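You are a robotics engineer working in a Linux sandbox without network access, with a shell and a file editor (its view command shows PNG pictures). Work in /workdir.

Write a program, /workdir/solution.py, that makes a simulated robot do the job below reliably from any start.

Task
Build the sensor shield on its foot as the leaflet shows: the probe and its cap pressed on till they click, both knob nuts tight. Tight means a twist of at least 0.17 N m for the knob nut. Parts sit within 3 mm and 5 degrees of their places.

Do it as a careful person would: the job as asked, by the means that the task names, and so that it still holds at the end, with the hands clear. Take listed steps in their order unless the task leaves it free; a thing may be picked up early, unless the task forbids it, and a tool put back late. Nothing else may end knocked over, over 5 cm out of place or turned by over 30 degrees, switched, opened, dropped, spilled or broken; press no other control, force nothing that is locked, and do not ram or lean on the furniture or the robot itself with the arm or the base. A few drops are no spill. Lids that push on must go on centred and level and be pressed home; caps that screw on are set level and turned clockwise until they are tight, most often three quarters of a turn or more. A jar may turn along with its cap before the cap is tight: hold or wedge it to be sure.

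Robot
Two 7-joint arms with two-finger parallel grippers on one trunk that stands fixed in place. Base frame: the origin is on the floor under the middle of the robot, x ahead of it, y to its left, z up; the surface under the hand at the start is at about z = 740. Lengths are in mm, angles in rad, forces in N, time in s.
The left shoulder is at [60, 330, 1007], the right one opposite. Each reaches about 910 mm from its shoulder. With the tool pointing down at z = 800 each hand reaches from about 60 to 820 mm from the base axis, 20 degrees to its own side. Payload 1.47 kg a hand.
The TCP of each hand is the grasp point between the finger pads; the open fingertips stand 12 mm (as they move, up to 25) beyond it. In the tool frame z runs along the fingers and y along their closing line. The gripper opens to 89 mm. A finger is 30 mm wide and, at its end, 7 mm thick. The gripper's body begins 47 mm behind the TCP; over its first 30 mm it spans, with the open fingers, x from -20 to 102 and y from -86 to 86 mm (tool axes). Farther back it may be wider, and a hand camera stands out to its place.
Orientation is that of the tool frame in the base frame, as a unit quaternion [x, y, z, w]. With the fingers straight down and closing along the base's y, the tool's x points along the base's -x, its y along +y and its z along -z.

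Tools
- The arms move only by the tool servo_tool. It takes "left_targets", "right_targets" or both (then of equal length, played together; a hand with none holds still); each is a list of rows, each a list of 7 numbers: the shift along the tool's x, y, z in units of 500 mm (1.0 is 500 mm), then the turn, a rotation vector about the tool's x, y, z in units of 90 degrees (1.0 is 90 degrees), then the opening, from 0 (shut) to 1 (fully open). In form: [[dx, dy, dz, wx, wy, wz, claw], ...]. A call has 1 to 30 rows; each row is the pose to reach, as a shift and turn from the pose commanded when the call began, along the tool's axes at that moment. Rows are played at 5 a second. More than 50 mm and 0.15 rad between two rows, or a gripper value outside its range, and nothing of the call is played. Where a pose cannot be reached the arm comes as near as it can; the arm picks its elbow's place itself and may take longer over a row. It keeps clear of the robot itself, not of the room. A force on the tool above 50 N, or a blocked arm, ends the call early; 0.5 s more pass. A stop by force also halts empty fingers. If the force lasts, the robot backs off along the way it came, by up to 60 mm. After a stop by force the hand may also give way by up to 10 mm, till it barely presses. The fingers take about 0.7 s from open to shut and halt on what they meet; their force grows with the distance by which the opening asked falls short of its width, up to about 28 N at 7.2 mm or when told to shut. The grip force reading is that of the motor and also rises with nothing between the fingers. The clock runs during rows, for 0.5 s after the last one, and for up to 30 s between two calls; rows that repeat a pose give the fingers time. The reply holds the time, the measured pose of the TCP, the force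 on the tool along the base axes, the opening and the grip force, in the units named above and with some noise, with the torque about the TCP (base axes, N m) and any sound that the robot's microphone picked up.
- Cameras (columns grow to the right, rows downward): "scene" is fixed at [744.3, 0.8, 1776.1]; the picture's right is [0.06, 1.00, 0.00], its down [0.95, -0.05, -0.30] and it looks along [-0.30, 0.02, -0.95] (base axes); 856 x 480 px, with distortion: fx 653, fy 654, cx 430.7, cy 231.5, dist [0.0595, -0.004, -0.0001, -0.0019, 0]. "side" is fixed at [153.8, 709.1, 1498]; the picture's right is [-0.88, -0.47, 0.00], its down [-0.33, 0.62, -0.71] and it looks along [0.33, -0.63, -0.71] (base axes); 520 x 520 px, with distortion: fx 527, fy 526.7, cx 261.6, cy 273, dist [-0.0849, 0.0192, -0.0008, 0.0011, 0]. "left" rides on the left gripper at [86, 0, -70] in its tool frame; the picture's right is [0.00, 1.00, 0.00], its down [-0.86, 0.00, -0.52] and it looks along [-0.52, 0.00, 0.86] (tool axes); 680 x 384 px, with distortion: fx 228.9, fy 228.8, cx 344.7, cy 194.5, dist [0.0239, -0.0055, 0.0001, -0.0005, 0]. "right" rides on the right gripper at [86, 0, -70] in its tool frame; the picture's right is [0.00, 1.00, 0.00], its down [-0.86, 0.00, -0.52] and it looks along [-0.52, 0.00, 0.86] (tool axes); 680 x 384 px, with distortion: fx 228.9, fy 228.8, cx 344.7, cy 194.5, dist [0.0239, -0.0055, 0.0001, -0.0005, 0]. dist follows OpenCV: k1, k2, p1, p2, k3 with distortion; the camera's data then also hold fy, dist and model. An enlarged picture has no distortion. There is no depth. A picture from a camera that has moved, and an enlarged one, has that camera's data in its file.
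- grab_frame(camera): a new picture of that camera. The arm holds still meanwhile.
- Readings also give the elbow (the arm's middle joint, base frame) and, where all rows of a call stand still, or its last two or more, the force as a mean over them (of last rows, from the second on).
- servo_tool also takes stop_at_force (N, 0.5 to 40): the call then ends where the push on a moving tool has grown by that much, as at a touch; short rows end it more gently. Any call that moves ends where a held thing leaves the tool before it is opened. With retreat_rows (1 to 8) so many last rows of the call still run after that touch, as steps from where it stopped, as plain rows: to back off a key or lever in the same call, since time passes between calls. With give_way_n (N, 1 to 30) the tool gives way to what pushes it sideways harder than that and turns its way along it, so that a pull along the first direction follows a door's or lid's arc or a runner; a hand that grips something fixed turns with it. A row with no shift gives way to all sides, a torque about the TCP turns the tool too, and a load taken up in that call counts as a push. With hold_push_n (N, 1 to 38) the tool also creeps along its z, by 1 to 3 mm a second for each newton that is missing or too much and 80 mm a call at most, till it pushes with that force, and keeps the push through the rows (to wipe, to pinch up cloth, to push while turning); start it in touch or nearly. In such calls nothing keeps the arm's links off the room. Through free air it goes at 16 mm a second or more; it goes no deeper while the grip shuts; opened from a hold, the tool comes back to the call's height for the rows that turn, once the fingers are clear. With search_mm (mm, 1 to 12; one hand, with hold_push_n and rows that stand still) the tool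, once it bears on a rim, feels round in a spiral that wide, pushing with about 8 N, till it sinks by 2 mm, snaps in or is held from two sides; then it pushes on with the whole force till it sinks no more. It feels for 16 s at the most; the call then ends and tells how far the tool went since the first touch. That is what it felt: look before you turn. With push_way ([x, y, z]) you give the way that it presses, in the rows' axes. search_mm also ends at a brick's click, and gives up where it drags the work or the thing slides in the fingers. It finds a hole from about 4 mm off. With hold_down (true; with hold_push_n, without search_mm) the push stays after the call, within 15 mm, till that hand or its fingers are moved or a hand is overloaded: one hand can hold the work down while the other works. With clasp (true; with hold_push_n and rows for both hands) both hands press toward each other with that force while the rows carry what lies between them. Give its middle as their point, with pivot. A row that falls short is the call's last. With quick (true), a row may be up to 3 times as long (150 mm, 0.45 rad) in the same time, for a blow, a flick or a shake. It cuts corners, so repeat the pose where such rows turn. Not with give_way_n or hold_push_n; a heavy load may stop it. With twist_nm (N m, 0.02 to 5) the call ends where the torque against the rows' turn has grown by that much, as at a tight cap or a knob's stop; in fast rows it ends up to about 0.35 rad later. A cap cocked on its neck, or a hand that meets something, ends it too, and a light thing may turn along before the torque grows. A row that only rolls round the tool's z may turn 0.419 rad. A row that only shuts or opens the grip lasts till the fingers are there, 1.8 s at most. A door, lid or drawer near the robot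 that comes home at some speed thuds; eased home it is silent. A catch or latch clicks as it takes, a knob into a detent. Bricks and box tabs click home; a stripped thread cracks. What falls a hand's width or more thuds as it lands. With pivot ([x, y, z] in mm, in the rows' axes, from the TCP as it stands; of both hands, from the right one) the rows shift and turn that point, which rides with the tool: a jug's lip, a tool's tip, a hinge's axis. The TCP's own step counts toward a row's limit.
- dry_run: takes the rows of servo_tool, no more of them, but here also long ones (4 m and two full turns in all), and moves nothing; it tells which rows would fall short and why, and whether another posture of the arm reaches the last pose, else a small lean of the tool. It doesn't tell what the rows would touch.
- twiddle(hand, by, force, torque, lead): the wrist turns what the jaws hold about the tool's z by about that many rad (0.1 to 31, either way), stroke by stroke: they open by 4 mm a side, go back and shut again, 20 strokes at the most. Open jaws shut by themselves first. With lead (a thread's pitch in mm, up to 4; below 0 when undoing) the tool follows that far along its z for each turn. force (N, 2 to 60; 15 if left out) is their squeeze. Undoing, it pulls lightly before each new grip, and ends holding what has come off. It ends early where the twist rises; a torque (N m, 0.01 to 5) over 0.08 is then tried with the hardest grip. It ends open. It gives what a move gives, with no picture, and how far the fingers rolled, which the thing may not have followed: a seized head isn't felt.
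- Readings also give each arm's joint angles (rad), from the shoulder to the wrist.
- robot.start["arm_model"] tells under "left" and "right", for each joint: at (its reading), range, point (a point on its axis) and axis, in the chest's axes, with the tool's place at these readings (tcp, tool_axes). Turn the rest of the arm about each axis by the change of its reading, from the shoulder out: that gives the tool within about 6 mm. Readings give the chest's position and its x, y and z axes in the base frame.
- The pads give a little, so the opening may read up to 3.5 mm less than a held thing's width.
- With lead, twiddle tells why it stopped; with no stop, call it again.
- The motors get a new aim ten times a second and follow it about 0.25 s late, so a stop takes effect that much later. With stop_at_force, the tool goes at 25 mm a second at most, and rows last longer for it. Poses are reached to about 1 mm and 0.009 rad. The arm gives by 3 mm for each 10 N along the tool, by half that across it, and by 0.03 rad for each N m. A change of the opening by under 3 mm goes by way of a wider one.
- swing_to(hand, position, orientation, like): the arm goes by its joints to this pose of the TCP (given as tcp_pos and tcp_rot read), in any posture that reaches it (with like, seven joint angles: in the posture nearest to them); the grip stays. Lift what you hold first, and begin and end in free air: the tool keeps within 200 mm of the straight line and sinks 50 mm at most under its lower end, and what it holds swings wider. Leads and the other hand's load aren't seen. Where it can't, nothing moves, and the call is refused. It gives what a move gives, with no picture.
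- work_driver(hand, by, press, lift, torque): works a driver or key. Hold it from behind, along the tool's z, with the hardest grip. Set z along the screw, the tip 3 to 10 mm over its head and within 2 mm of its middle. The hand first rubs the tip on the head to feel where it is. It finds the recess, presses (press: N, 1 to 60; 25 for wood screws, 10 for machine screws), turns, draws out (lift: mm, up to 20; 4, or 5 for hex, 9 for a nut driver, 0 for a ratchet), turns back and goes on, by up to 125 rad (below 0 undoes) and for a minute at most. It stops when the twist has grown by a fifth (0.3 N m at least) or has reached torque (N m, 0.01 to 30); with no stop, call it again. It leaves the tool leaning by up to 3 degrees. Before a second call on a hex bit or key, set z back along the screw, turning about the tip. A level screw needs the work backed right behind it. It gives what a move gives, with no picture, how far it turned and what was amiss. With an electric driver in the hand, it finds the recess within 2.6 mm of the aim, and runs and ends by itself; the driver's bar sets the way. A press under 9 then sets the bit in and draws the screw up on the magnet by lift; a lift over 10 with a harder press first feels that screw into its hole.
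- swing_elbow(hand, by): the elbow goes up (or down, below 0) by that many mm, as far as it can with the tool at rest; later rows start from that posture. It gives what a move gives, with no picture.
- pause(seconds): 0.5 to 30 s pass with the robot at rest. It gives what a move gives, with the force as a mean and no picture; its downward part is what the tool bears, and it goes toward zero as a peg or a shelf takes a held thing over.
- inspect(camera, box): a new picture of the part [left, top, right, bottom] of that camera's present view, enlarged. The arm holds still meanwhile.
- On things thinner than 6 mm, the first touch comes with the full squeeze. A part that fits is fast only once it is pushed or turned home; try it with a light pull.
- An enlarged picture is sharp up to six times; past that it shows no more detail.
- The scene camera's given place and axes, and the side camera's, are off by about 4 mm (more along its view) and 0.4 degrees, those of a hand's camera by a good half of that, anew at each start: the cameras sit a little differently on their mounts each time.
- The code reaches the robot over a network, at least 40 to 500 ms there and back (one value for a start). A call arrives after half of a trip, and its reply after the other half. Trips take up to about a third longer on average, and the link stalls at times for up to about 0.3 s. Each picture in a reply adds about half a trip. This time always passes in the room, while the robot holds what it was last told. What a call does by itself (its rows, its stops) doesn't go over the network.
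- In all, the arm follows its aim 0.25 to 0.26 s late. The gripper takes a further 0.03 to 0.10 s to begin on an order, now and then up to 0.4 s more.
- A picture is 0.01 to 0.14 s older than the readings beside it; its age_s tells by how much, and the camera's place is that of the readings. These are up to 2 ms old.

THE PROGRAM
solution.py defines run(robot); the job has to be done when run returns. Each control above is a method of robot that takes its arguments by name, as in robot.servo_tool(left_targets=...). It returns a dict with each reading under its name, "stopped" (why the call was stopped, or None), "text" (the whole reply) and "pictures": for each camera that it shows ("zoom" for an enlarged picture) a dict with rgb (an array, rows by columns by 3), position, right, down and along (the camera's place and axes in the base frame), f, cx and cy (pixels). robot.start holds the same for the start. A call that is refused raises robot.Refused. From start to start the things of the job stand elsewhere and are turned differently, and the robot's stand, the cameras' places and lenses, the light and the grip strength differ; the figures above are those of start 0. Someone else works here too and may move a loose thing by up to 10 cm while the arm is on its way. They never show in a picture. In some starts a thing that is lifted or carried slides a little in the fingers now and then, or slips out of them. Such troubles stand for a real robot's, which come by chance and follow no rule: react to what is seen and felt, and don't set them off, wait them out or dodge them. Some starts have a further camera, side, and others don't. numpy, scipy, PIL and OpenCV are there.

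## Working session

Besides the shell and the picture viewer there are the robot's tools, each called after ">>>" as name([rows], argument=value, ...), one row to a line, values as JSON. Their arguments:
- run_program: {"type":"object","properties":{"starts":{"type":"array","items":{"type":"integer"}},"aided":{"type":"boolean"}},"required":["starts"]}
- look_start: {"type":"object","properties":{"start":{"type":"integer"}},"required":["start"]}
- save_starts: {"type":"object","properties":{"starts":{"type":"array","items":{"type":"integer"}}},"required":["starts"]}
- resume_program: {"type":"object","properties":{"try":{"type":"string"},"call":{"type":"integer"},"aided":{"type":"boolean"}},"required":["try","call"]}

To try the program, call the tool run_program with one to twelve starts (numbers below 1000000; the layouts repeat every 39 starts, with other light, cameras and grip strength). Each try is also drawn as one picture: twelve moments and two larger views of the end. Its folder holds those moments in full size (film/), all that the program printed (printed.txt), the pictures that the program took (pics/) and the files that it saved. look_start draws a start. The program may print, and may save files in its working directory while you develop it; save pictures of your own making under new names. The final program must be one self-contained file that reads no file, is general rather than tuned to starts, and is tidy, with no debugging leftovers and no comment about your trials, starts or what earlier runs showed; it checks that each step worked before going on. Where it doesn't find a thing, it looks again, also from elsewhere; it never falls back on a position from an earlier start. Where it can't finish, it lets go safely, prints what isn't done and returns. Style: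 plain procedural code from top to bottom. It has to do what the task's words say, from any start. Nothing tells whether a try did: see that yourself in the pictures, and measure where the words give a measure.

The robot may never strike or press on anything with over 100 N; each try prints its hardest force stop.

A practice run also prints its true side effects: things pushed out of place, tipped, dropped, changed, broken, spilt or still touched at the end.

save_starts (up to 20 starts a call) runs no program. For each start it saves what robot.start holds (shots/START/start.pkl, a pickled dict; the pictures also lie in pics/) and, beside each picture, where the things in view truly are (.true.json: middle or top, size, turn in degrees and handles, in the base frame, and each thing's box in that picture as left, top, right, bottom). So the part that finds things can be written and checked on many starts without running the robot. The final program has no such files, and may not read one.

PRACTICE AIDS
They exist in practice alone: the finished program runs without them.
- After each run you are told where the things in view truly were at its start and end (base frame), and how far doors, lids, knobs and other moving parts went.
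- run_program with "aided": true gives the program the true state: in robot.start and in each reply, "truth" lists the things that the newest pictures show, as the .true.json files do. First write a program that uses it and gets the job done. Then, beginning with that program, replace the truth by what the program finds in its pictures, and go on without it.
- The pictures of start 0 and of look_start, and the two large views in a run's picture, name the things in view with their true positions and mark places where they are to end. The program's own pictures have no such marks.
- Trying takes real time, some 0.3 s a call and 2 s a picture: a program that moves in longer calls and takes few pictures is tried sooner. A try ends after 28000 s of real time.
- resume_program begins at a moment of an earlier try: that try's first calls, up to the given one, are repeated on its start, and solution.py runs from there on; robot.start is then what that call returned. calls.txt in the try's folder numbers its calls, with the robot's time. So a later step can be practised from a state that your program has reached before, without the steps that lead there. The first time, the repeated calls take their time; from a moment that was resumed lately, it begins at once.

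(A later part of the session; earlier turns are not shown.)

```bash
cd /workdir && wc -l dev/p*.py && cat dev/p1_base.py
```

```text
  259 dev/p1_base.py
  412 dev/p2_see.py
  325 dev/p3_map.py
  263 dev/p4_plan.py
  574 dev/p5_work.py
 1833 total
import functools
import itertools

import cv2
import numpy as np
from scipy import ndimage
from scipy.optimize import least_squares
from scipy.spatial.transform import Rotation

HANDS = ("left", "right")
UP = np.array([0.0, 0.0, 1.0])
TOOL_DOWN = np.diag([-1.0, 1.0, -1.0])
CAMERA_PLACE = np.array([86.0, 0.0, -70.0])
CAMERA_AXES = np.array([[0.0, -0.8558, -0.5173], [1.0, 0.0, 0.0], [0.0, -0.5173, 0.8558]])
FULL_OPENING = 89.0
TABLE_Z = 740.0
MAT_Z = 751.0

world = {}


class Trouble(Exception):
    """A step did not go as it should."""


# ---------------------------------------------------------------- geometry

def unit(v):
    return v / np.linalg.norm(v, axis=-1, keepdims=True)


def heading(degrees):
    return np.array([np.cos(np.radians(degrees)), np.sin(np.radians(degrees)), 0.0])


def bearing(v):
    return float(np.degrees(np.arctan2(v[1], v[0])))


def turn(rotation_vector):
    return Rotation.from_rotvec(rotation_vector).as_matrix()


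def turn_between(a, b):
    """Rotation vector, in the base frame, that takes the axes a to the axes b."""
    return Rotation.from_matrix(b @ a.T).as_rotvec()


def attitude(yaw, tilt=0.0):
    """Tool axes: fingers down, camera facing along yaw; a positive tilt raises the camera's side."""
    return Rotation.from_euler("ZY", [yaw, tilt], degrees=True).as_matrix() @ TOOL_DOWN


# ---------------------------------------------------------------- kinematics

def forward(hand, joints):
    """Tool place, tool axes and Jacobian at the given joint angles."""
    model = world["arm_model"][hand]
    axes, shift = np.eye(3), np.array(world["chest position"])
    points, spins = [], []
    steps = turn(np.array(model["axis"]) * (joints - model["at"])[:, None])
    for point, axis, step in zip(np.array(model["point"]), model["axis"], steps):
        points.append(axes @ point + shift)
        spins.append(axes @ axis)
        shift = shift + axes @ (point - step @ point)
        axes = axes @ step
    place = axes @ model["tcp"] + shift
    jacobian = np.vstack([np.cross(spins, place - np.array(points)).T, 300 * np.array(spins).T])
    return place, axes @ np.array(model["tool_axes"]).T, jacobian


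def shoulder(hand):
    return np.array(world["arm_model"][hand]["point"][0]) + world["chest position"]


def joint_angles(hand):
    return np.array(world[hand + "_joint angles"])


def reach_from(hand, joints, place, axes, margin=0.04, relax=0):
    """Joint angles for a tool pose, found from nearby ones; None if it is out of reach or a joint nears its limit."""
    low, high = np.array(world["arm_model"][hand]["range"]).T
    for step in range(50):
        now, now_axes, jacobian = forward(hand, joints)
        miss = np.r_[place - now, 300 * turn_between(now_axes, axes)]
        if np.linalg.norm(miss) < 0.3 and step >= relax:
            return joints if min((joints - low).min(), (high - joints).min(), joints[3] - 0.36) > margin else None
        inverse = jacobian.T @ np.linalg.inv(jacobian @ jacobian.T + 100 * np.eye(6))
        pull = -0.3 * joints * [0, 0, 1, 0, 0.3, 0, 0] * (step < relax)
        change = inverse @ (miss - jacobian @ pull) + pull
        joints = joints + change / max(1.0, np.abs(change).max() / 0.3)
    return None


def posture(hand, place, axes):
    """Joint angles for a tool pose with the elbow and the wrist up, well clear of the joints' limits, or None."""
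    side = 1.0 if hand == "right" else -1.0
    flange = place - 247 * axes[:, 2] - shoulder(hand)
    if np.linalg.norm(flange) > 722:
        return None
    azimuth = bearing(flange)
    roll = (bearing(np.cross(axes[:, 1], UP)) - azimuth) % 360
    lean = np.arctan2(axes[:, 2] @ heading(azimuth), -axes[2, 2])
    for twist in (0.0,) if axes[2, 2] < -0.9 else (0.0, 1.3, -1.3):
        guess = np.array([side * np.radians(azimuth), 0.2, 0.0, 1.8, twist, max(1.3 - lean, 0.8), side * np.radians(180 - roll)])
        joints = reach_from(hand, guess, place, axes, 0.14, 10)
        if joints is not None and joints[5] > 0.25 and abs(joints[2]) < 1.0:
            return joints
    return None


def within_reach(hand, place, axes):
    """Whether the arm can go straight to a nearby pose from its present posture."""
    return reach_from(hand, joint_angles(hand), place, axes) is not None


# ---------------------------------------------------------------- motion

def call(control, **arguments):
    """Run one control of the robot; keep its readings, and count the catches that are heard to take or to let go."""
    try:
        reply = getattr(world["robot"], control)(**arguments)
    except world["robot"].Refused as refusal:
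        raise Trouble(f"{control} was refused: {refusal}") from refusal
    world.update((name, value) for name, value in reply.items() if name.startswith(HANDS + ("chest",)))
    heard = str(reply.get("heard"))
    world["clicks"] += heard.count("snap") - heard.count("pop")
    return reply


def reading(hand):
    return np.array(world[hand + "_tcp_pos"]), Rotation.from_quat(world[hand + "_tcp_rot"]).as_matrix()


def tool(hand):
    """The tool's pose: the reading, corrected by what the last picture told of the hand's camera."""
    place, axes = reading(hand)
    return place + world[hand]["offset"], axes


def opening(hand):
    return world[hand + "_width"]


def fingertip(width):
    """How far the fingertips stand beyond the TCP."""
    return float(np.interp(width, [0, 14, 31, 50, 67, 89], [24.4, 25.1, 25.1, 23.0, 19.8, 12.5]))


def slide(hand, place=None, axes=None, width=None, step=45.0, rest=0, **options):
    """Move the tool in a straight line, with the fingers at a width in mm."""
    arm = world[hand]
    if width is not None:
        arm["claw"] = float(np.clip(width / FULL_OPENING, 0, 1))
    start, start_axes = arm["aim"]
    goal = start if place is None else place - arm["offset"]
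    goal_axes = start_axes if axes is None else axes
    shift, twist = start_axes.T @ (goal - start), start_axes.T @ turn_between(start_axes, goal_axes)
    count = int(np.clip(np.ceil(max(np.linalg.norm(shift) / step, np.linalg.norm(twist) / 0.14)), 1, 30 - rest))
    shares = np.minimum(np.arange(1, count + rest + 1) / count, 1.0)
    rows = [np.r_[shift * share / 500, twist * share / (np.pi / 2), arm["claw"]].tolist() for share in shares]
    reply = call("servo_tool", **{hand + "_targets": rows}, **options)
    arm["aim"] = reading(hand) if reply["stopped"] or "hold_push_n" in options else (goal, goal_axes)
    return reply


def nudge(hand, shift, spin=np.zeros(3), **options):
    """Move the tool by a shift and a turn from where it was last sent."""
    place, axes = world[hand]["aim"]
    return slide(hand, place + world[hand]["offset"] + shift, turn(spin) @ axes, **options)


def settle(hand, place, axes, within):
    """Take up what the arm falls short of a pose."""
    for _ in range(8):
        now, now_axes = tool(hand)
        spin = turn_between(now_axes, axes)
        miss = place - now + np.cross(spin, 25 * axes[:, 2])
        if np.linalg.norm(miss * [1, 1, 0.4]) < within and np.linalg.norm(spin) < 0.012:
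            return
        if nudge(hand, 0.6 * (place - now), 0.5 * spin, stop_at_force=6)["stopped"]:
            return
    if np.linalg.norm(tool(hand)[0] - place) > 3:
        raise Trouble(f"the {hand} hand falls short of {place.round()}")


def swing(hand, place, axes, joints):
    """Go by the joints, through free air, to a pose in a given posture; tells whether nothing stopped the arm."""
    arm = world[hand]
    goal = place - arm["offset"]
    reply = call("swing_to", hand=hand, position=goal.tolist(),
                 orientation=Rotation.from_matrix(axes).as_quat().tolist(), like=joints.tolist())
    arm["aim"] = reading(hand) if reply["stopped"] else (goal, axes)
    return not reply["stopped"]


def begin(robot):
    world.clear()
    world.update(robot.start, robot=robot, failed=[], unseen=[], clicks=0, surveys=0)
    for hand in HANDS:
        world[hand] = {"aim": reading(hand), "offset": np.zeros(3), "claw": 1.0, "mount": np.zeros(6),
                       "bias": np.zeros(3), "held": None, "goal": None, "parked": False}


# ---------------------------------------------------------------- cameras

def project(view, points):
    """Pixels of base-frame points in a view."""
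    local = (points - view["position"]) @ view["axes"]
    plane = local[..., :2] / np.maximum(local[..., 2:], 1.0)
    if "dist" in view:
        square = np.minimum((plane ** 2).sum(-1, keepdims=True), 3.5)
        plane = plane * (1 + view["dist"][0] * square + view["dist"][1] * square ** 2)
    return plane * view["f"] + [view["cx"], view["cy"]]


def sight(view, pixels):
    """Directions of the rays through pixels of an enlarged view."""
    plane = (np.asarray(pixels) - [view["cx"], view["cy"]]) / view["f"]
    return unit(np.concatenate([plane, np.ones_like(plane[..., :1])], -1) @ view["axes"].T)


def at_height(view, pixels, z):
    rays = sight(view, pixels)
    return view["position"] + rays * (z - view["position"][2]) / rays[..., 2:]


def mounted(hand, picture, mount=None, bias=None):
    """A picture as a view, with the camera's pose corrected for its mount and for the arm's bias."""
    mount, bias = (world[hand]["mount"], world[hand]["bias"]) if mount is None else (mount, bias)
    axes = np.column_stack([picture["right"], picture["down"], picture["along"]])
    tool_axes = axes @ CAMERA_AXES.T
    return dict(picture, position=picture["position"] + axes @ mount[:3] - bias, axes=axes @ turn(mount[3:] / 1000),
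                tool=(picture["position"] - tool_axes @ CAMERA_PLACE - bias, tool_axes), picture=picture, hand=hand)


def enlarge(hand, box):
    """An enlarged view from a hand's camera; the camera's place also tells the tool's pose."""
    picture = call("inspect", camera=hand, box=[float(edge) for edge in box])["pictures"]["zoom"]
    view = mounted(hand, dict(picture, opening=opening(hand)))
    world[hand]["offset"] = view["tool"][0] - reading(hand)[0]
    return view


def view_from(hand, place, axes):
    """What a hand's camera would cover with the tool in a pose."""
    return dict(world["pictures"][hand], position=place + axes @ CAMERA_PLACE, axes=axes @ CAMERA_AXES,
                tool=(place, axes), picture={"opening": opening(hand)})


def look_at(hand, points, margin):
    """An enlarged view that holds the given points with a margin in mm round them."""
    view = view_from(hand, *tool(hand))
    points = np.atleast_2d(points)
    pixels = project(view, (points[:, None] + margin * np.vstack([np.eye(3), -np.eye(3)])).reshape(-1, 3))
    size = np.array(view["rgb"].shape[1::-1], float)
    half = size * np.clip((np.ptp(pixels, axis=0) / size).max(), 1 / 6, 1.0) / 2
    centre = np.clip((pixels.min(0) + pixels.max(0)) / 2, half, size - half)
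    return enlarge(hand, np.r_[centre - half, centre + half])
```

```bash
cd /workdir && cat dev/p2_see.py
```

```text
# ---------------------------------------------------------------- shapes

ROD_SPAN = 37.0
ROD_TOP = 118.0
HOLES = [(ROD_SPAN, 3.45), (-ROD_SPAN, 3.45)]

# Each part is round: (height, radius) corners of its profile, then further rims as (height, offset, radius).
SHAPES = {
    "spacer": ([(0, 7), (16, 7)], [(0, 0, 3.5), (16, 0, 3.5)]),
    "nut": ([(0, 7.7), (3.8, 7.7), (3.8, 11.35), (18, 11.35)], [(0, 0, 3.8), (18, 0, 3.1)]),
    "probe": ([(0, 8), (25.4, 8), (25.4, 6), (30.8, 6), (31.5, 2), (47, 2)], []),
    "cap": ([(0, 9.45), (25, 9.45), (28, 9.3)], [(0, 0, 6)]),
    "ring": ([(0, 58.3), (14.4, 47.2), (14.4, 25.1), (24, 25.1)], [(24, 0, 22.4)] + [(14.4, *hole) for hole in HOLES]),
    "roof": ([(0, 58.3), (14.4, 47.2), (14.4, 8), (25.5, 8)], [(14.4, *hole) for hole in HOLES]),
    "foot": ([(0, 60), (16, 60), (16, 11), (23, 11)], [(23, 0, 8.5)]),
    "socket": ([(-7, 11), (0, 11)], [(0, 0, 8.5)]),
    "rod": ([(-20, 3), (-2, 3), (0, 2)], []),
    "stem": ([(-100, 3), (-2, 3), (0, 2)], []),
    "hole": ([(0, 3.45)], []),
}
LARGE = ("ring", "roof", "foot")


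def length(kind):
    return max(height for height, _ in SHAPES[kind][0])


def radius(kind):
    return max(across for _, across in SHAPES[kind][0])


def standing(kind, base, yaw=0.0):
    """A part by its base's middle and its axes: along its holes, across them, and from its base to its top."""
    return {"kind": kind, "base": np.array(base, float), "axes": turn(np.radians(yaw) * UP)}


def lying(kind, middle, yaw):
    axis = heading(yaw)
    return {"kind": kind, "base": middle - axis * length(kind) / 2,
            "axes": np.column_stack([-UP, np.cross(UP, axis), axis])}


def middle(part):
    return part["base"] + part["axes"][:, 2] * length(part["kind"]) / 2


def bulk(part):
    """The middle of a part's body, which for the probe leaves out its thin tip."""
    return part["base"] + part["axes"][:, 2] * min(13.0, length(part["kind"]) / 2)


def upright(part):
    return part["axes"][2, 2] > 0.7


def on_end(part):
    return abs(part["axes"][2, 2]) > 0.7


def bottom(part):
    return middle(part)[2] - (length(part["kind"]) / 2 if on_end(part) else radius(part["kind"]))


def moved(part, move):
    """The part shifted, and turned about its middle."""
    spin = turn(move[3:])
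    return dict(part, base=middle(part) + move[:3] + spin @ (part["base"] - middle(part)), axes=spin @ part["axes"])


def outline(part, eye):
    """Points on the edges of a part that show from a place, and the edges' directions there."""
    corners, rims = SHAPES[part["kind"]]
    eye = (eye - part["base"]) @ part["axes"]
    points, along = [], []
    for height, offset, across in [(height, 0, across) for height, across in corners if height > -20] + rims:
        angles = np.linspace(0, 2 * np.pi, int(np.clip(4 * across, 16, 56)), endpoint=False)
        points.append(np.column_stack([offset + across * np.cos(angles), across * np.sin(angles), height + 0 * angles]))
        along.append(np.column_stack([-np.sin(angles), np.cos(angles), 0 * angles]))
    for (low, across), (high, across_high) in zip(corners, corners[1:]):
        if across == across_high and np.hypot(*eye[:2]) > 1.2 * across:
            heights = np.arange(low + 0.5, high, 1.5)
            for side in (1, -1):
                angle = np.arctan2(eye[1], eye[0]) + side * np.arccos(across / np.hypot(*eye[:2]))
                points.append([[across * np.cos(angle), across * np.sin(angle), height] for height in heights])
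                along.append(np.tile(UP, (len(heights), 1)))
    points, along = np.vstack(points), np.vstack(along)
    way = points + unit(eye - points) * np.array([0.7, 1.5, 3, 6, 10, 16, 25])[:, None, None]
    heights, radii = np.transpose(corners)
    solid = np.interp(way[..., 2], heights + np.linspace(-0.12, 0.12, len(corners)), radii, left=0, right=0)
    shown = (np.hypot(way[..., 0], way[..., 1]) > solid - 0.1).all(0)
    return part["base"] + points[shown] @ part["axes"].T, along[shown] @ part["axes"].T


# ---------------------------------------------------------------- matching shapes to pictures

def sample(image, pixels):
    """Values of an image at pixels given in rows and columns of any number; zero outside it."""
    flat = np.clip(pixels.reshape(-1, 2), -9, 9999).astype(np.float32)
    padded = np.vstack([flat, np.zeros((-len(flat) % 1024, 2), np.float32)]).reshape(-1, 1024, 2)
    values = cv2.remap(image, padded, None, cv2.INTER_LINEAR)
    return values.reshape((-1,) + image.shape[2:])[:len(flat)].reshape(pixels.shape[:-1] + image.shape[2:])


def in_sight(view, points):
    pixels = project(view, points)
    return ((pixels > 1) & (pixels < np.array(view["rgb"].shape[1::-1]) - 2)).all(-1)


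def past_fingers(view, points):
    """Which points the fingers do not hide or touch."""
    place, axes = view["tool"]
    eye, rays = (view["position"] - place) @ axes, (points - view["position"]) @ axes + 1e-9
    gap, tip = view["picture"]["opening"] / 2 - 0.4, fingertip(view["picture"]["opening"])
    clear = np.ones(len(points), bool)
    for side in (1, -1):
        for box in (((-16, gap, tip - 45), (16, gap + 14, tip + 0.5)), ((-14, gap, -90), (14, gap + 50, tip - 42))):
            crossings = (np.array(box) * [1, side, 1] - eye)[:, None] / rays
            clear &= crossings.min(0).max(1) > np.minimum(crossings.max(0).min(1), 1.0)
    return clear


def past_mat(view, points):
    """Which points the mat's raised edge does not hide."""
    rays = view["position"] - points
    return (points[:, 2] > MAT_Z - 1) | ~world["mat"][cells(points + rays * (MAT_Z - points[:, 2:]) / rays[:, 2:])]


def pixel_size(view, point):
    return float((point - view["position"]) @ view["axes"][:, 2] / view["f"])


def edge_field(view, level):
    """The direction of the picture's edges (as a doubled angle), whatever their contrast, blurred by level."""
    fields = view["picture"].setdefault("edges", {})
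    if 0 not in fields:
        tone = cv2.GaussianBlur(np.log(view["rgb"].astype(np.float32) + 12), (0, 0), 1.0)
        tone = tone @ np.array([[0.33, 1.5, 0], [0.34, -1.5, -1.5], [0.33, 0, 1.5]], np.float32)
        across, down = cv2.Sobel(tone, -1, 1, 0) / 8, cv2.Sobel(tone, -1, 0, 1) / 8
        peak = cv2.dilate((across ** 2 + down ** 2).sum(-1), np.ones((5, 5), np.uint8)) + 0.015 ** 2
        fields[0] = np.dstack([(across ** 2 - down ** 2).sum(-1), 2 * (across * down).sum(-1)]) / peak[..., None]
    if level not in fields:
        fields[level] = cv2.GaussianBlur(fields[0], (0, 0), 2 ** (level / 2) * 0.6)
    return fields[level]


def evidence(view, part, moves, level=0):
    """For points of a part's outline: how well the picture's edges run along it after each of some small
    moves (from -1 to 1), the share of the outline that each point stands for, and its pixel."""
    points, along = outline(part, view["position"])
    shown = in_sight(view, points) & past_fingers(view, points) & past_mat(view, points)
    if shown.mean() < 0.4:
        return np.zeros((len(moves), 1)), np.ones(1), np.zeros((1, 2))
    points, along = points[shown], along[shown]
    pixels = project(view, points)
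    steps = project(view, points + 0.1 * along) - pixels + 1e-9
    (x, y), shares = unit(steps).T, np.linalg.norm(steps, axis=1)
    places = (points - middle(part)) @ turn(moves[:, 3:]).transpose(0, 2, 1) + middle(part) + moves[:, None, :3]
    field = sample(edge_field(view, level), project(view, places))
    return field[..., 0] * (y * y - x * x) - field[..., 1] * 2 * x * y, shares / shares.sum(), pixels


def fit(view, part, freedoms, rounds=9, pull=0.0):
    """Move a part, by up to each of the given moves either way, to where its edges agree best with a view."""
    freedoms = np.array(freedoms, float)
    count = {1: 15, 2: 5, 3: 4}.get(len(freedoms), 2)
    grid = np.stack(np.meshgrid(*[np.arange(-count, count + 1) / count] * len(freedoms)), -1).reshape(-1, len(freedoms))
    sweep = np.linalg.norm(freedoms[:, :3], axis=1) + np.linalg.norm(freedoms[:, 3:], axis=1) * radius(part["kind"])
    spacing = sweep.max() / count / max(pixel_size(view, middle(part)), 0.02)
    total = np.zeros(len(freedoms))
    for _ in range(rounds):
        level = int(np.clip(np.round(2 * np.log2(spacing)), 0, 8))
        values, shares, _ = evidence(view, part, grid @ freedoms, level)
        scores = values @ shares
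        best = np.argmax(scores - (pull * abs(scores.max()) + 1e-6) * ((total + grid) ** 2).sum(1))
        part, total = moved(part, grid[best] @ freedoms), total + grid[best]
        if spacing < 0.4:
            break
        grid, spacing = grid * 0.4, spacing * 0.4
    return dict(part, score=float(scores[best]))


def scan(view, part, reach, pull=0.0):
    """A part moved level to where its edges agree best with a view, searched finely enough for a rod's tip."""
    steps = np.mgrid[-reach:reach + 0.1:0.25, -reach:reach + 0.1:0.25].reshape(2, -1).T
    moves = np.column_stack([steps, np.zeros((len(steps), 4))])
    values, shares, _ = evidence(view, part, moves, 1)
    best = np.argmax(values @ shares - pull * np.minimum(np.linalg.norm(steps, axis=1), 2))
    return fit(view, moved(part, moves[best]), level_moves(0.3))


def level_moves(reach, twist=0.0):
    """The freedoms of a part that rests on a level surface."""
    return [[reach, 0, 0, 0, 0, 0], [0, reach, 0, 0, 0, 0]] + [[0, 0, 0, 0, 0, np.radians(twist)]] * (twist > 0)


# ---------------------------------------------------------------- colours

def green(rgb):
    rgb = rgb + 4.0
    return (rgb[..., 1] > 1.1 * rgb[..., 0]) & (rgb[..., 1] > 1.04 * rgb[..., 2])


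def materials(view):
    """Masks of the materials in a view, told apart by their colour against the mat's in the same camera."""
    if "materials" not in view["picture"]:
        tone = np.log((cv2.GaussianBlur(view["rgb"].astype(np.float32), (0, 0), 1.2) + 4) / world[view["hand"]]["mat colour"])
        red, blue = tone[..., 0] - tone[..., 1] - 0.30, tone[..., 2] - tone[..., 1] - 0.18
        warm, pink, light = 0.66 * red - 0.75 * blue, 0.75 * red + 0.66 * blue, tone.mean(-1)
        mat = (pink < -0.22) & (warm < 0.12)
        grey = ~mat & (warm < 0.15)
        brown = warm > 0.48
        table = (abs(warm - 0.35) < 0.1) & (pink > -0.09)
        beige = ~(mat | grey | brown) & (pink < (np.median(pink[table]) if table.mean() > 0.1 else -0.02) - 0.035)
        masks = {"mat": mat, "wood": ~(mat | grey | brown | beige), "beige": beige, "brown": brown,
                 "grey": grey | (light < -0.9) & ~mat, "dark": light < -0.45, "white": grey & (light > 0.2),
                 "glare": view["rgb"].max(-1) > 248}
        view["picture"]["materials"] = {name: mask.astype(np.float32) for name, mask in masks.items()}
    return view["picture"]["materials"]


def silhouette(view, part, grown=0.0):
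    """A mask of the pixels that a part covers."""
    mask = np.zeros(view["rgb"].shape[:2], np.uint8)
    corners = SHAPES[part["kind"]][0]
    circle = np.array([heading(angle) for angle in range(0, 360, 12)])
    for ends in zip(corners, corners[1:]):
        points = np.vstack([circle * (across + grown) + UP * (height + side * grown)
                            for (height, across), side in zip(ends, (-1, 1))])
        pixels = np.clip(project(view, part["base"] + points @ part["axes"].T), -3000, 3000)
        cv2.fillConvexPoly(mask, cv2.convexHull(pixels.round().astype(np.int32)), 1)
    return mask > 0


# ---------------------------------------------------------------- finding parts

MAP_CORNER = np.array([0.0, -800.0])
MAP_SIZE = (1100, 1600)
COLOURS = {"spacer": "grey", "nut": "grey", "probe": "beige", "cap": "brown", "ring": "white", "roof": "white", "foot": "grey"}


def cells(points):
    """Indices into the maps of the table, which have a cell for each mm."""
    index = np.clip(np.rint(points[..., :2] - MAP_CORNER), 0, np.array(MAP_SIZE) - 1).astype(int)
    return index[..., 0], index[..., 1]


def plane(z, step=1):
    x, y = np.mgrid[0:MAP_SIZE[0]:step, 0:MAP_SIZE[1]:step].astype(np.float32)
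    return np.dstack([x + MAP_CORNER[0], y + MAP_CORNER[1], np.full_like(x, z)])


def surface(point):
    return MAT_Z if world["mat"][cells(point)] else TABLE_Z


def blobs(view, material, inner, outer, least):
    """Places where a material fills a band of radii but not a wider band, seen from above."""
    points = plane(MAT_Z + 5, 2)
    pixels = project(view, points)
    shown = in_sight(view, points).astype(np.float32)
    mask = cv2.morphologyEx(sample(materials(view)[material], pixels), cv2.MORPH_CLOSE, np.ones((5, 5), np.uint8)) * shown
    distance = 2 * np.hypot(*np.mgrid[-(outer[1] // 2):outer[1] // 2 + 1, -(outer[1] // 2):outer[1] // 2 + 1])
    shares = []
    for low, high in (inner, outer):
        band = ((distance >= low) & (distance <= high)).astype(np.float32)
        seen = cv2.filter2D(shown, -1, band / band.sum())
        shares.append(cv2.filter2D(mask, -1, band / band.sum()) / np.maximum(seen, 0.6))
    response = cv2.GaussianBlur(shares[0] - shares[1], (0, 0), 1.2)
    peaks = (response > least) & (response >= cv2.dilate(response, np.ones((inner[1] + 1,) * 2, np.uint8)))
    return pixels[peaks]


def resting(view, pixel, height):
    """The point on a pixel's ray that is a given height over the mat or the table."""
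    point = at_height(view, pixel, MAT_Z + height)
    return at_height(view, pixel, surface(point) + height)


def fluting(view, nut):
    """How well the picture's edges on a nut's side run along its axis, as its flutes do: from -1 to 1."""
    normals = np.array([heading(angle) for angle in range(0, 360, 5)]) @ nut["axes"].T
    facing = normals[normals @ unit(view["position"] - middle(nut)) > 0.35]
    if len(facing) == 0:
        return 0.0
    points = np.vstack([nut["base"] + radius("nut") * facing + height * nut["axes"][:, 2] for height in (7, 10, 13, 16)])
    x, y = unit(project(view, points + 0.1 * nut["axes"][:, 2]) - project(view, points)).T
    field = sample(edge_field(view, 2), project(view, points))
    return float(np.mean(field[:, 0] * (y * y - x * x) - field[:, 1] * 2 * x * y))


def rated(view, part):
    """The part with a rating of how its edges show all round, and of its colour against that round it."""
    masks, inside = materials(view), silhouette(view, part, -0.7)
    around = silhouette(view, part, 3.5) & ~silhouette(view, part, 1.2)
    values, shares, pixels = evidence(view, part, np.zeros((1, 6)), 1)
    if not inside.any() or not around.any() or len(shares) < 10:
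        return dict(part, rating=0.0)
    sector = np.digitize(np.arctan2(*(pixels - shares @ pixels).T), np.linspace(-np.pi, np.pi, 7)[1:-1])
    sectors = np.sort(np.bincount(sector, values[0] * shares, 6) / (np.bincount(sector, shares, 6) + 1e-3))
    colour = masks[COLOURS[part["kind"]]]
    rating = (values[0] @ shares + sectors[:2].mean()) / 2 * (1 - 0.6 * colour[around].mean())
    rating *= min(1.0, np.maximum(colour, 0.6 * masks["glare"])[inside].mean() + 0.25)
    if part["kind"] == "nut":
        rating *= min(1.0, masks["dark"][inside].mean() + 0.4) * np.clip(1 + 2 * fluting(view, part), 0.5, 1.1)
    if part["kind"] == "probe":
        rating *= max(0.6, 1 - 2 * masks["mat"][inside].mean())
    if part["kind"] in LARGE:
        core = silhouette(view, dict(part, kind="socket", base=part["base"] + 15 * UP))
        hollow = (masks["mat"] + masks["wood"])[core].sum() > 0.3 * core.sum()
        rating *= 1.0 if hollow == (part["kind"] == "ring") else 0.5
    if abs(bottom(part) - surface(bulk(part))) > 3:
        rating *= 0.6
    whole = in_sight(view, outline(part, view["position"])[0]).mean()
    return dict(part, rating=float(rating * whole ** 0.5), grain=pixel_size(view, middle(part)) / whole ** 4)


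def small_part(view, pixel, kind):
    """The best reading of a blob as a small part of one kind: upright, upside down or lying, on the mat or the table."""
    readings = []
    for level in {surface(at_height(view, pixel, MAT_Z + 5) + 10 * heading(angle)) for angle in range(0, 360, 90)}:
        base = at_height(view, pixel, level + length(kind) * 0.45) - UP * length(kind) * 0.45
        readings += [fit(view, moved(standing(kind, base), np.r_[0, 0, 0, roll, 0, 0]), level_moves(7))
                     for roll in ((0, np.pi) if kind in ("nut", "cap") else (0,))]
        centre = at_height(view, pixel, level + radius(kind))
        trials = [fit(view, lying(kind, centre + heading(yaw) * 9 * (kind == "probe"), yaw), level_moves(5), 1)
                  for yaw in range(0, 180 if kind == "spacer" else 360, 20)]
        trials.sort(key=lambda trial: -trial["score"] - (fluting(view, trial) if kind == "nut" else 0))
        for trial in trials[:2 if kind == "spacer" else 4]:
            readings.append(fit(view, trial, level_moves(2, 14)))
    return max((rated(view, reading) for reading in readings), key=lambda reading: reading["rating"])


def hole_line(view, part):
    """A ring or the roof turned about its axis to where its holes show."""
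    angles = np.radians(np.arange(0, 360))
    circle = np.column_stack([np.cos(angles), np.sin(angles), 0 * angles]) * ROD_SPAN + 13 * UP
    pixels = project(view, part["base"] + circle @ part["axes"].T)
    light = sample(view["rgb"].astype(np.float32), pixels).mean(-1)
    dip = np.maximum(ndimage.grey_closing(light, 25, mode="wrap") - light, 0)
    best = np.argmax(ndimage.gaussian_filter1d(dip[:180] + dip[180:], 3, mode="wrap"))
    return moved(part, np.r_[0, 0, 0, part["axes"][:, 2] * angles[best]])


def turned_to_holes(view, part):
    """A held ring or the roof turned about its axis, by a little, to where the rims of its holes show."""
    angles = np.radians(np.arange(-24, 24.1, 0.2))
    shifts = ROD_SPAN * np.column_stack([np.cos(angles) - 1, np.sin(angles), 0 * angles]) @ part["axes"].T
    scores = -0.03 * np.minimum(abs(angles) / 0.03, 1.0)
    for side in (1, -1):
        hole = dict(part, kind="hole", base=part["base"] + part["axes"] @ [side * ROD_SPAN, 0, 14.4])
        values, shares, _ = evidence(view, hole, np.hstack([side * shifts, 0 * shifts]), 3)
        scores = scores + values @ shares
    return moved(part, np.r_[0, 0, 0, part["axes"][:, 2] * angles[np.argmax(scores)]])


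def refitted(view, part):
    """A part that rests on the table, moved by a little to where a view shows it, and rated."""
    return rated(view, fit(view, part, level_moves(2, 0 if on_end(part) and part["kind"] not in LARGE else 4)))


def large_part(view, pixel, kind):
    """The best reading of a blob as a ring, the roof or the foot."""
    part = fit(view, standing(kind, resting(view, pixel, 8) - UP * 8), level_moves(10))
    if kind != "foot":
        part = fit(view, hole_line(view, part), level_moves(1.5, 3))
    return rated(view, part)


def find_parts(view):
    """All the parts that show in a view."""
    if "parts" not in view:
        found = [large_part(view, pixel, kind) for pixel in blobs(view, "grey", (30, 52), (64, 72), 0.45) for kind in LARGE]
        for material in ("grey", "beige", "brown"):
            for pixel in blobs(view, material, (0, 6), (17, 21), 0.42):
                found += [small_part(view, pixel, kind) for kind in COLOURS if COLOURS[kind] == material and kind not in LARGE]
        view["parts"] = distinct(sorted((part for part in found if part["rating"] > 0.1), key=lambda part: -part["rating"]))
    return view["parts"]


def overlap(part, other):
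    apart = np.linalg.norm((bulk(part) - bulk(other))[:2])
    return apart < 0.8 * (radius(part["kind"]) + radius(other["kind"]))


def distinct(parts):
    """Of parts that take up the same place, the first."""
    kept = []
    for part in parts:
        if not any(overlap(part, other) for other in kept):
            kept.append(part)
    return kept


def map_mat(views):
    """Find the mat: its colour in each camera, and its outline."""
    points, mat = plane(MAT_Z), np.zeros(MAP_SIZE, bool)
    for view in views:
        mat |= green(sample(view["rgb"], project(view, points)))
    labels = ndimage.label(ndimage.binary_opening(mat, np.ones((9, 9))))[0]
    if labels.max() == 0:
        raise Trouble("the mat is not in sight")
    mat = labels == np.bincount(labels[labels > 0]).argmax()
    for hand in {view["hand"] for view in views}:
        colours = [sample(view["rgb"], project(view, points[mat][::50])) for view in views if view["hand"] == hand]
        colours = np.vstack(colours)
        world[hand]["mat colour"] = np.median(colours[green(colours)], axis=0).astype(np.float32) + 4
    centre, size, angle = cv2.minAreaRect(np.argwhere(mat.T).astype(np.float32))
    corners = cv2.boxPoints((centre, (size[0] + 6, size[1] + 6), angle))
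    world["mat"] = cv2.fillConvexPoly(np.zeros(MAP_SIZE, np.uint8), corners.round().astype(np.int32), 1) > 0
    world["mat limits"] = corners.min(0)[::-1] + MAP_CORNER, corners.max(0)[::-1] + MAP_CORNER
```

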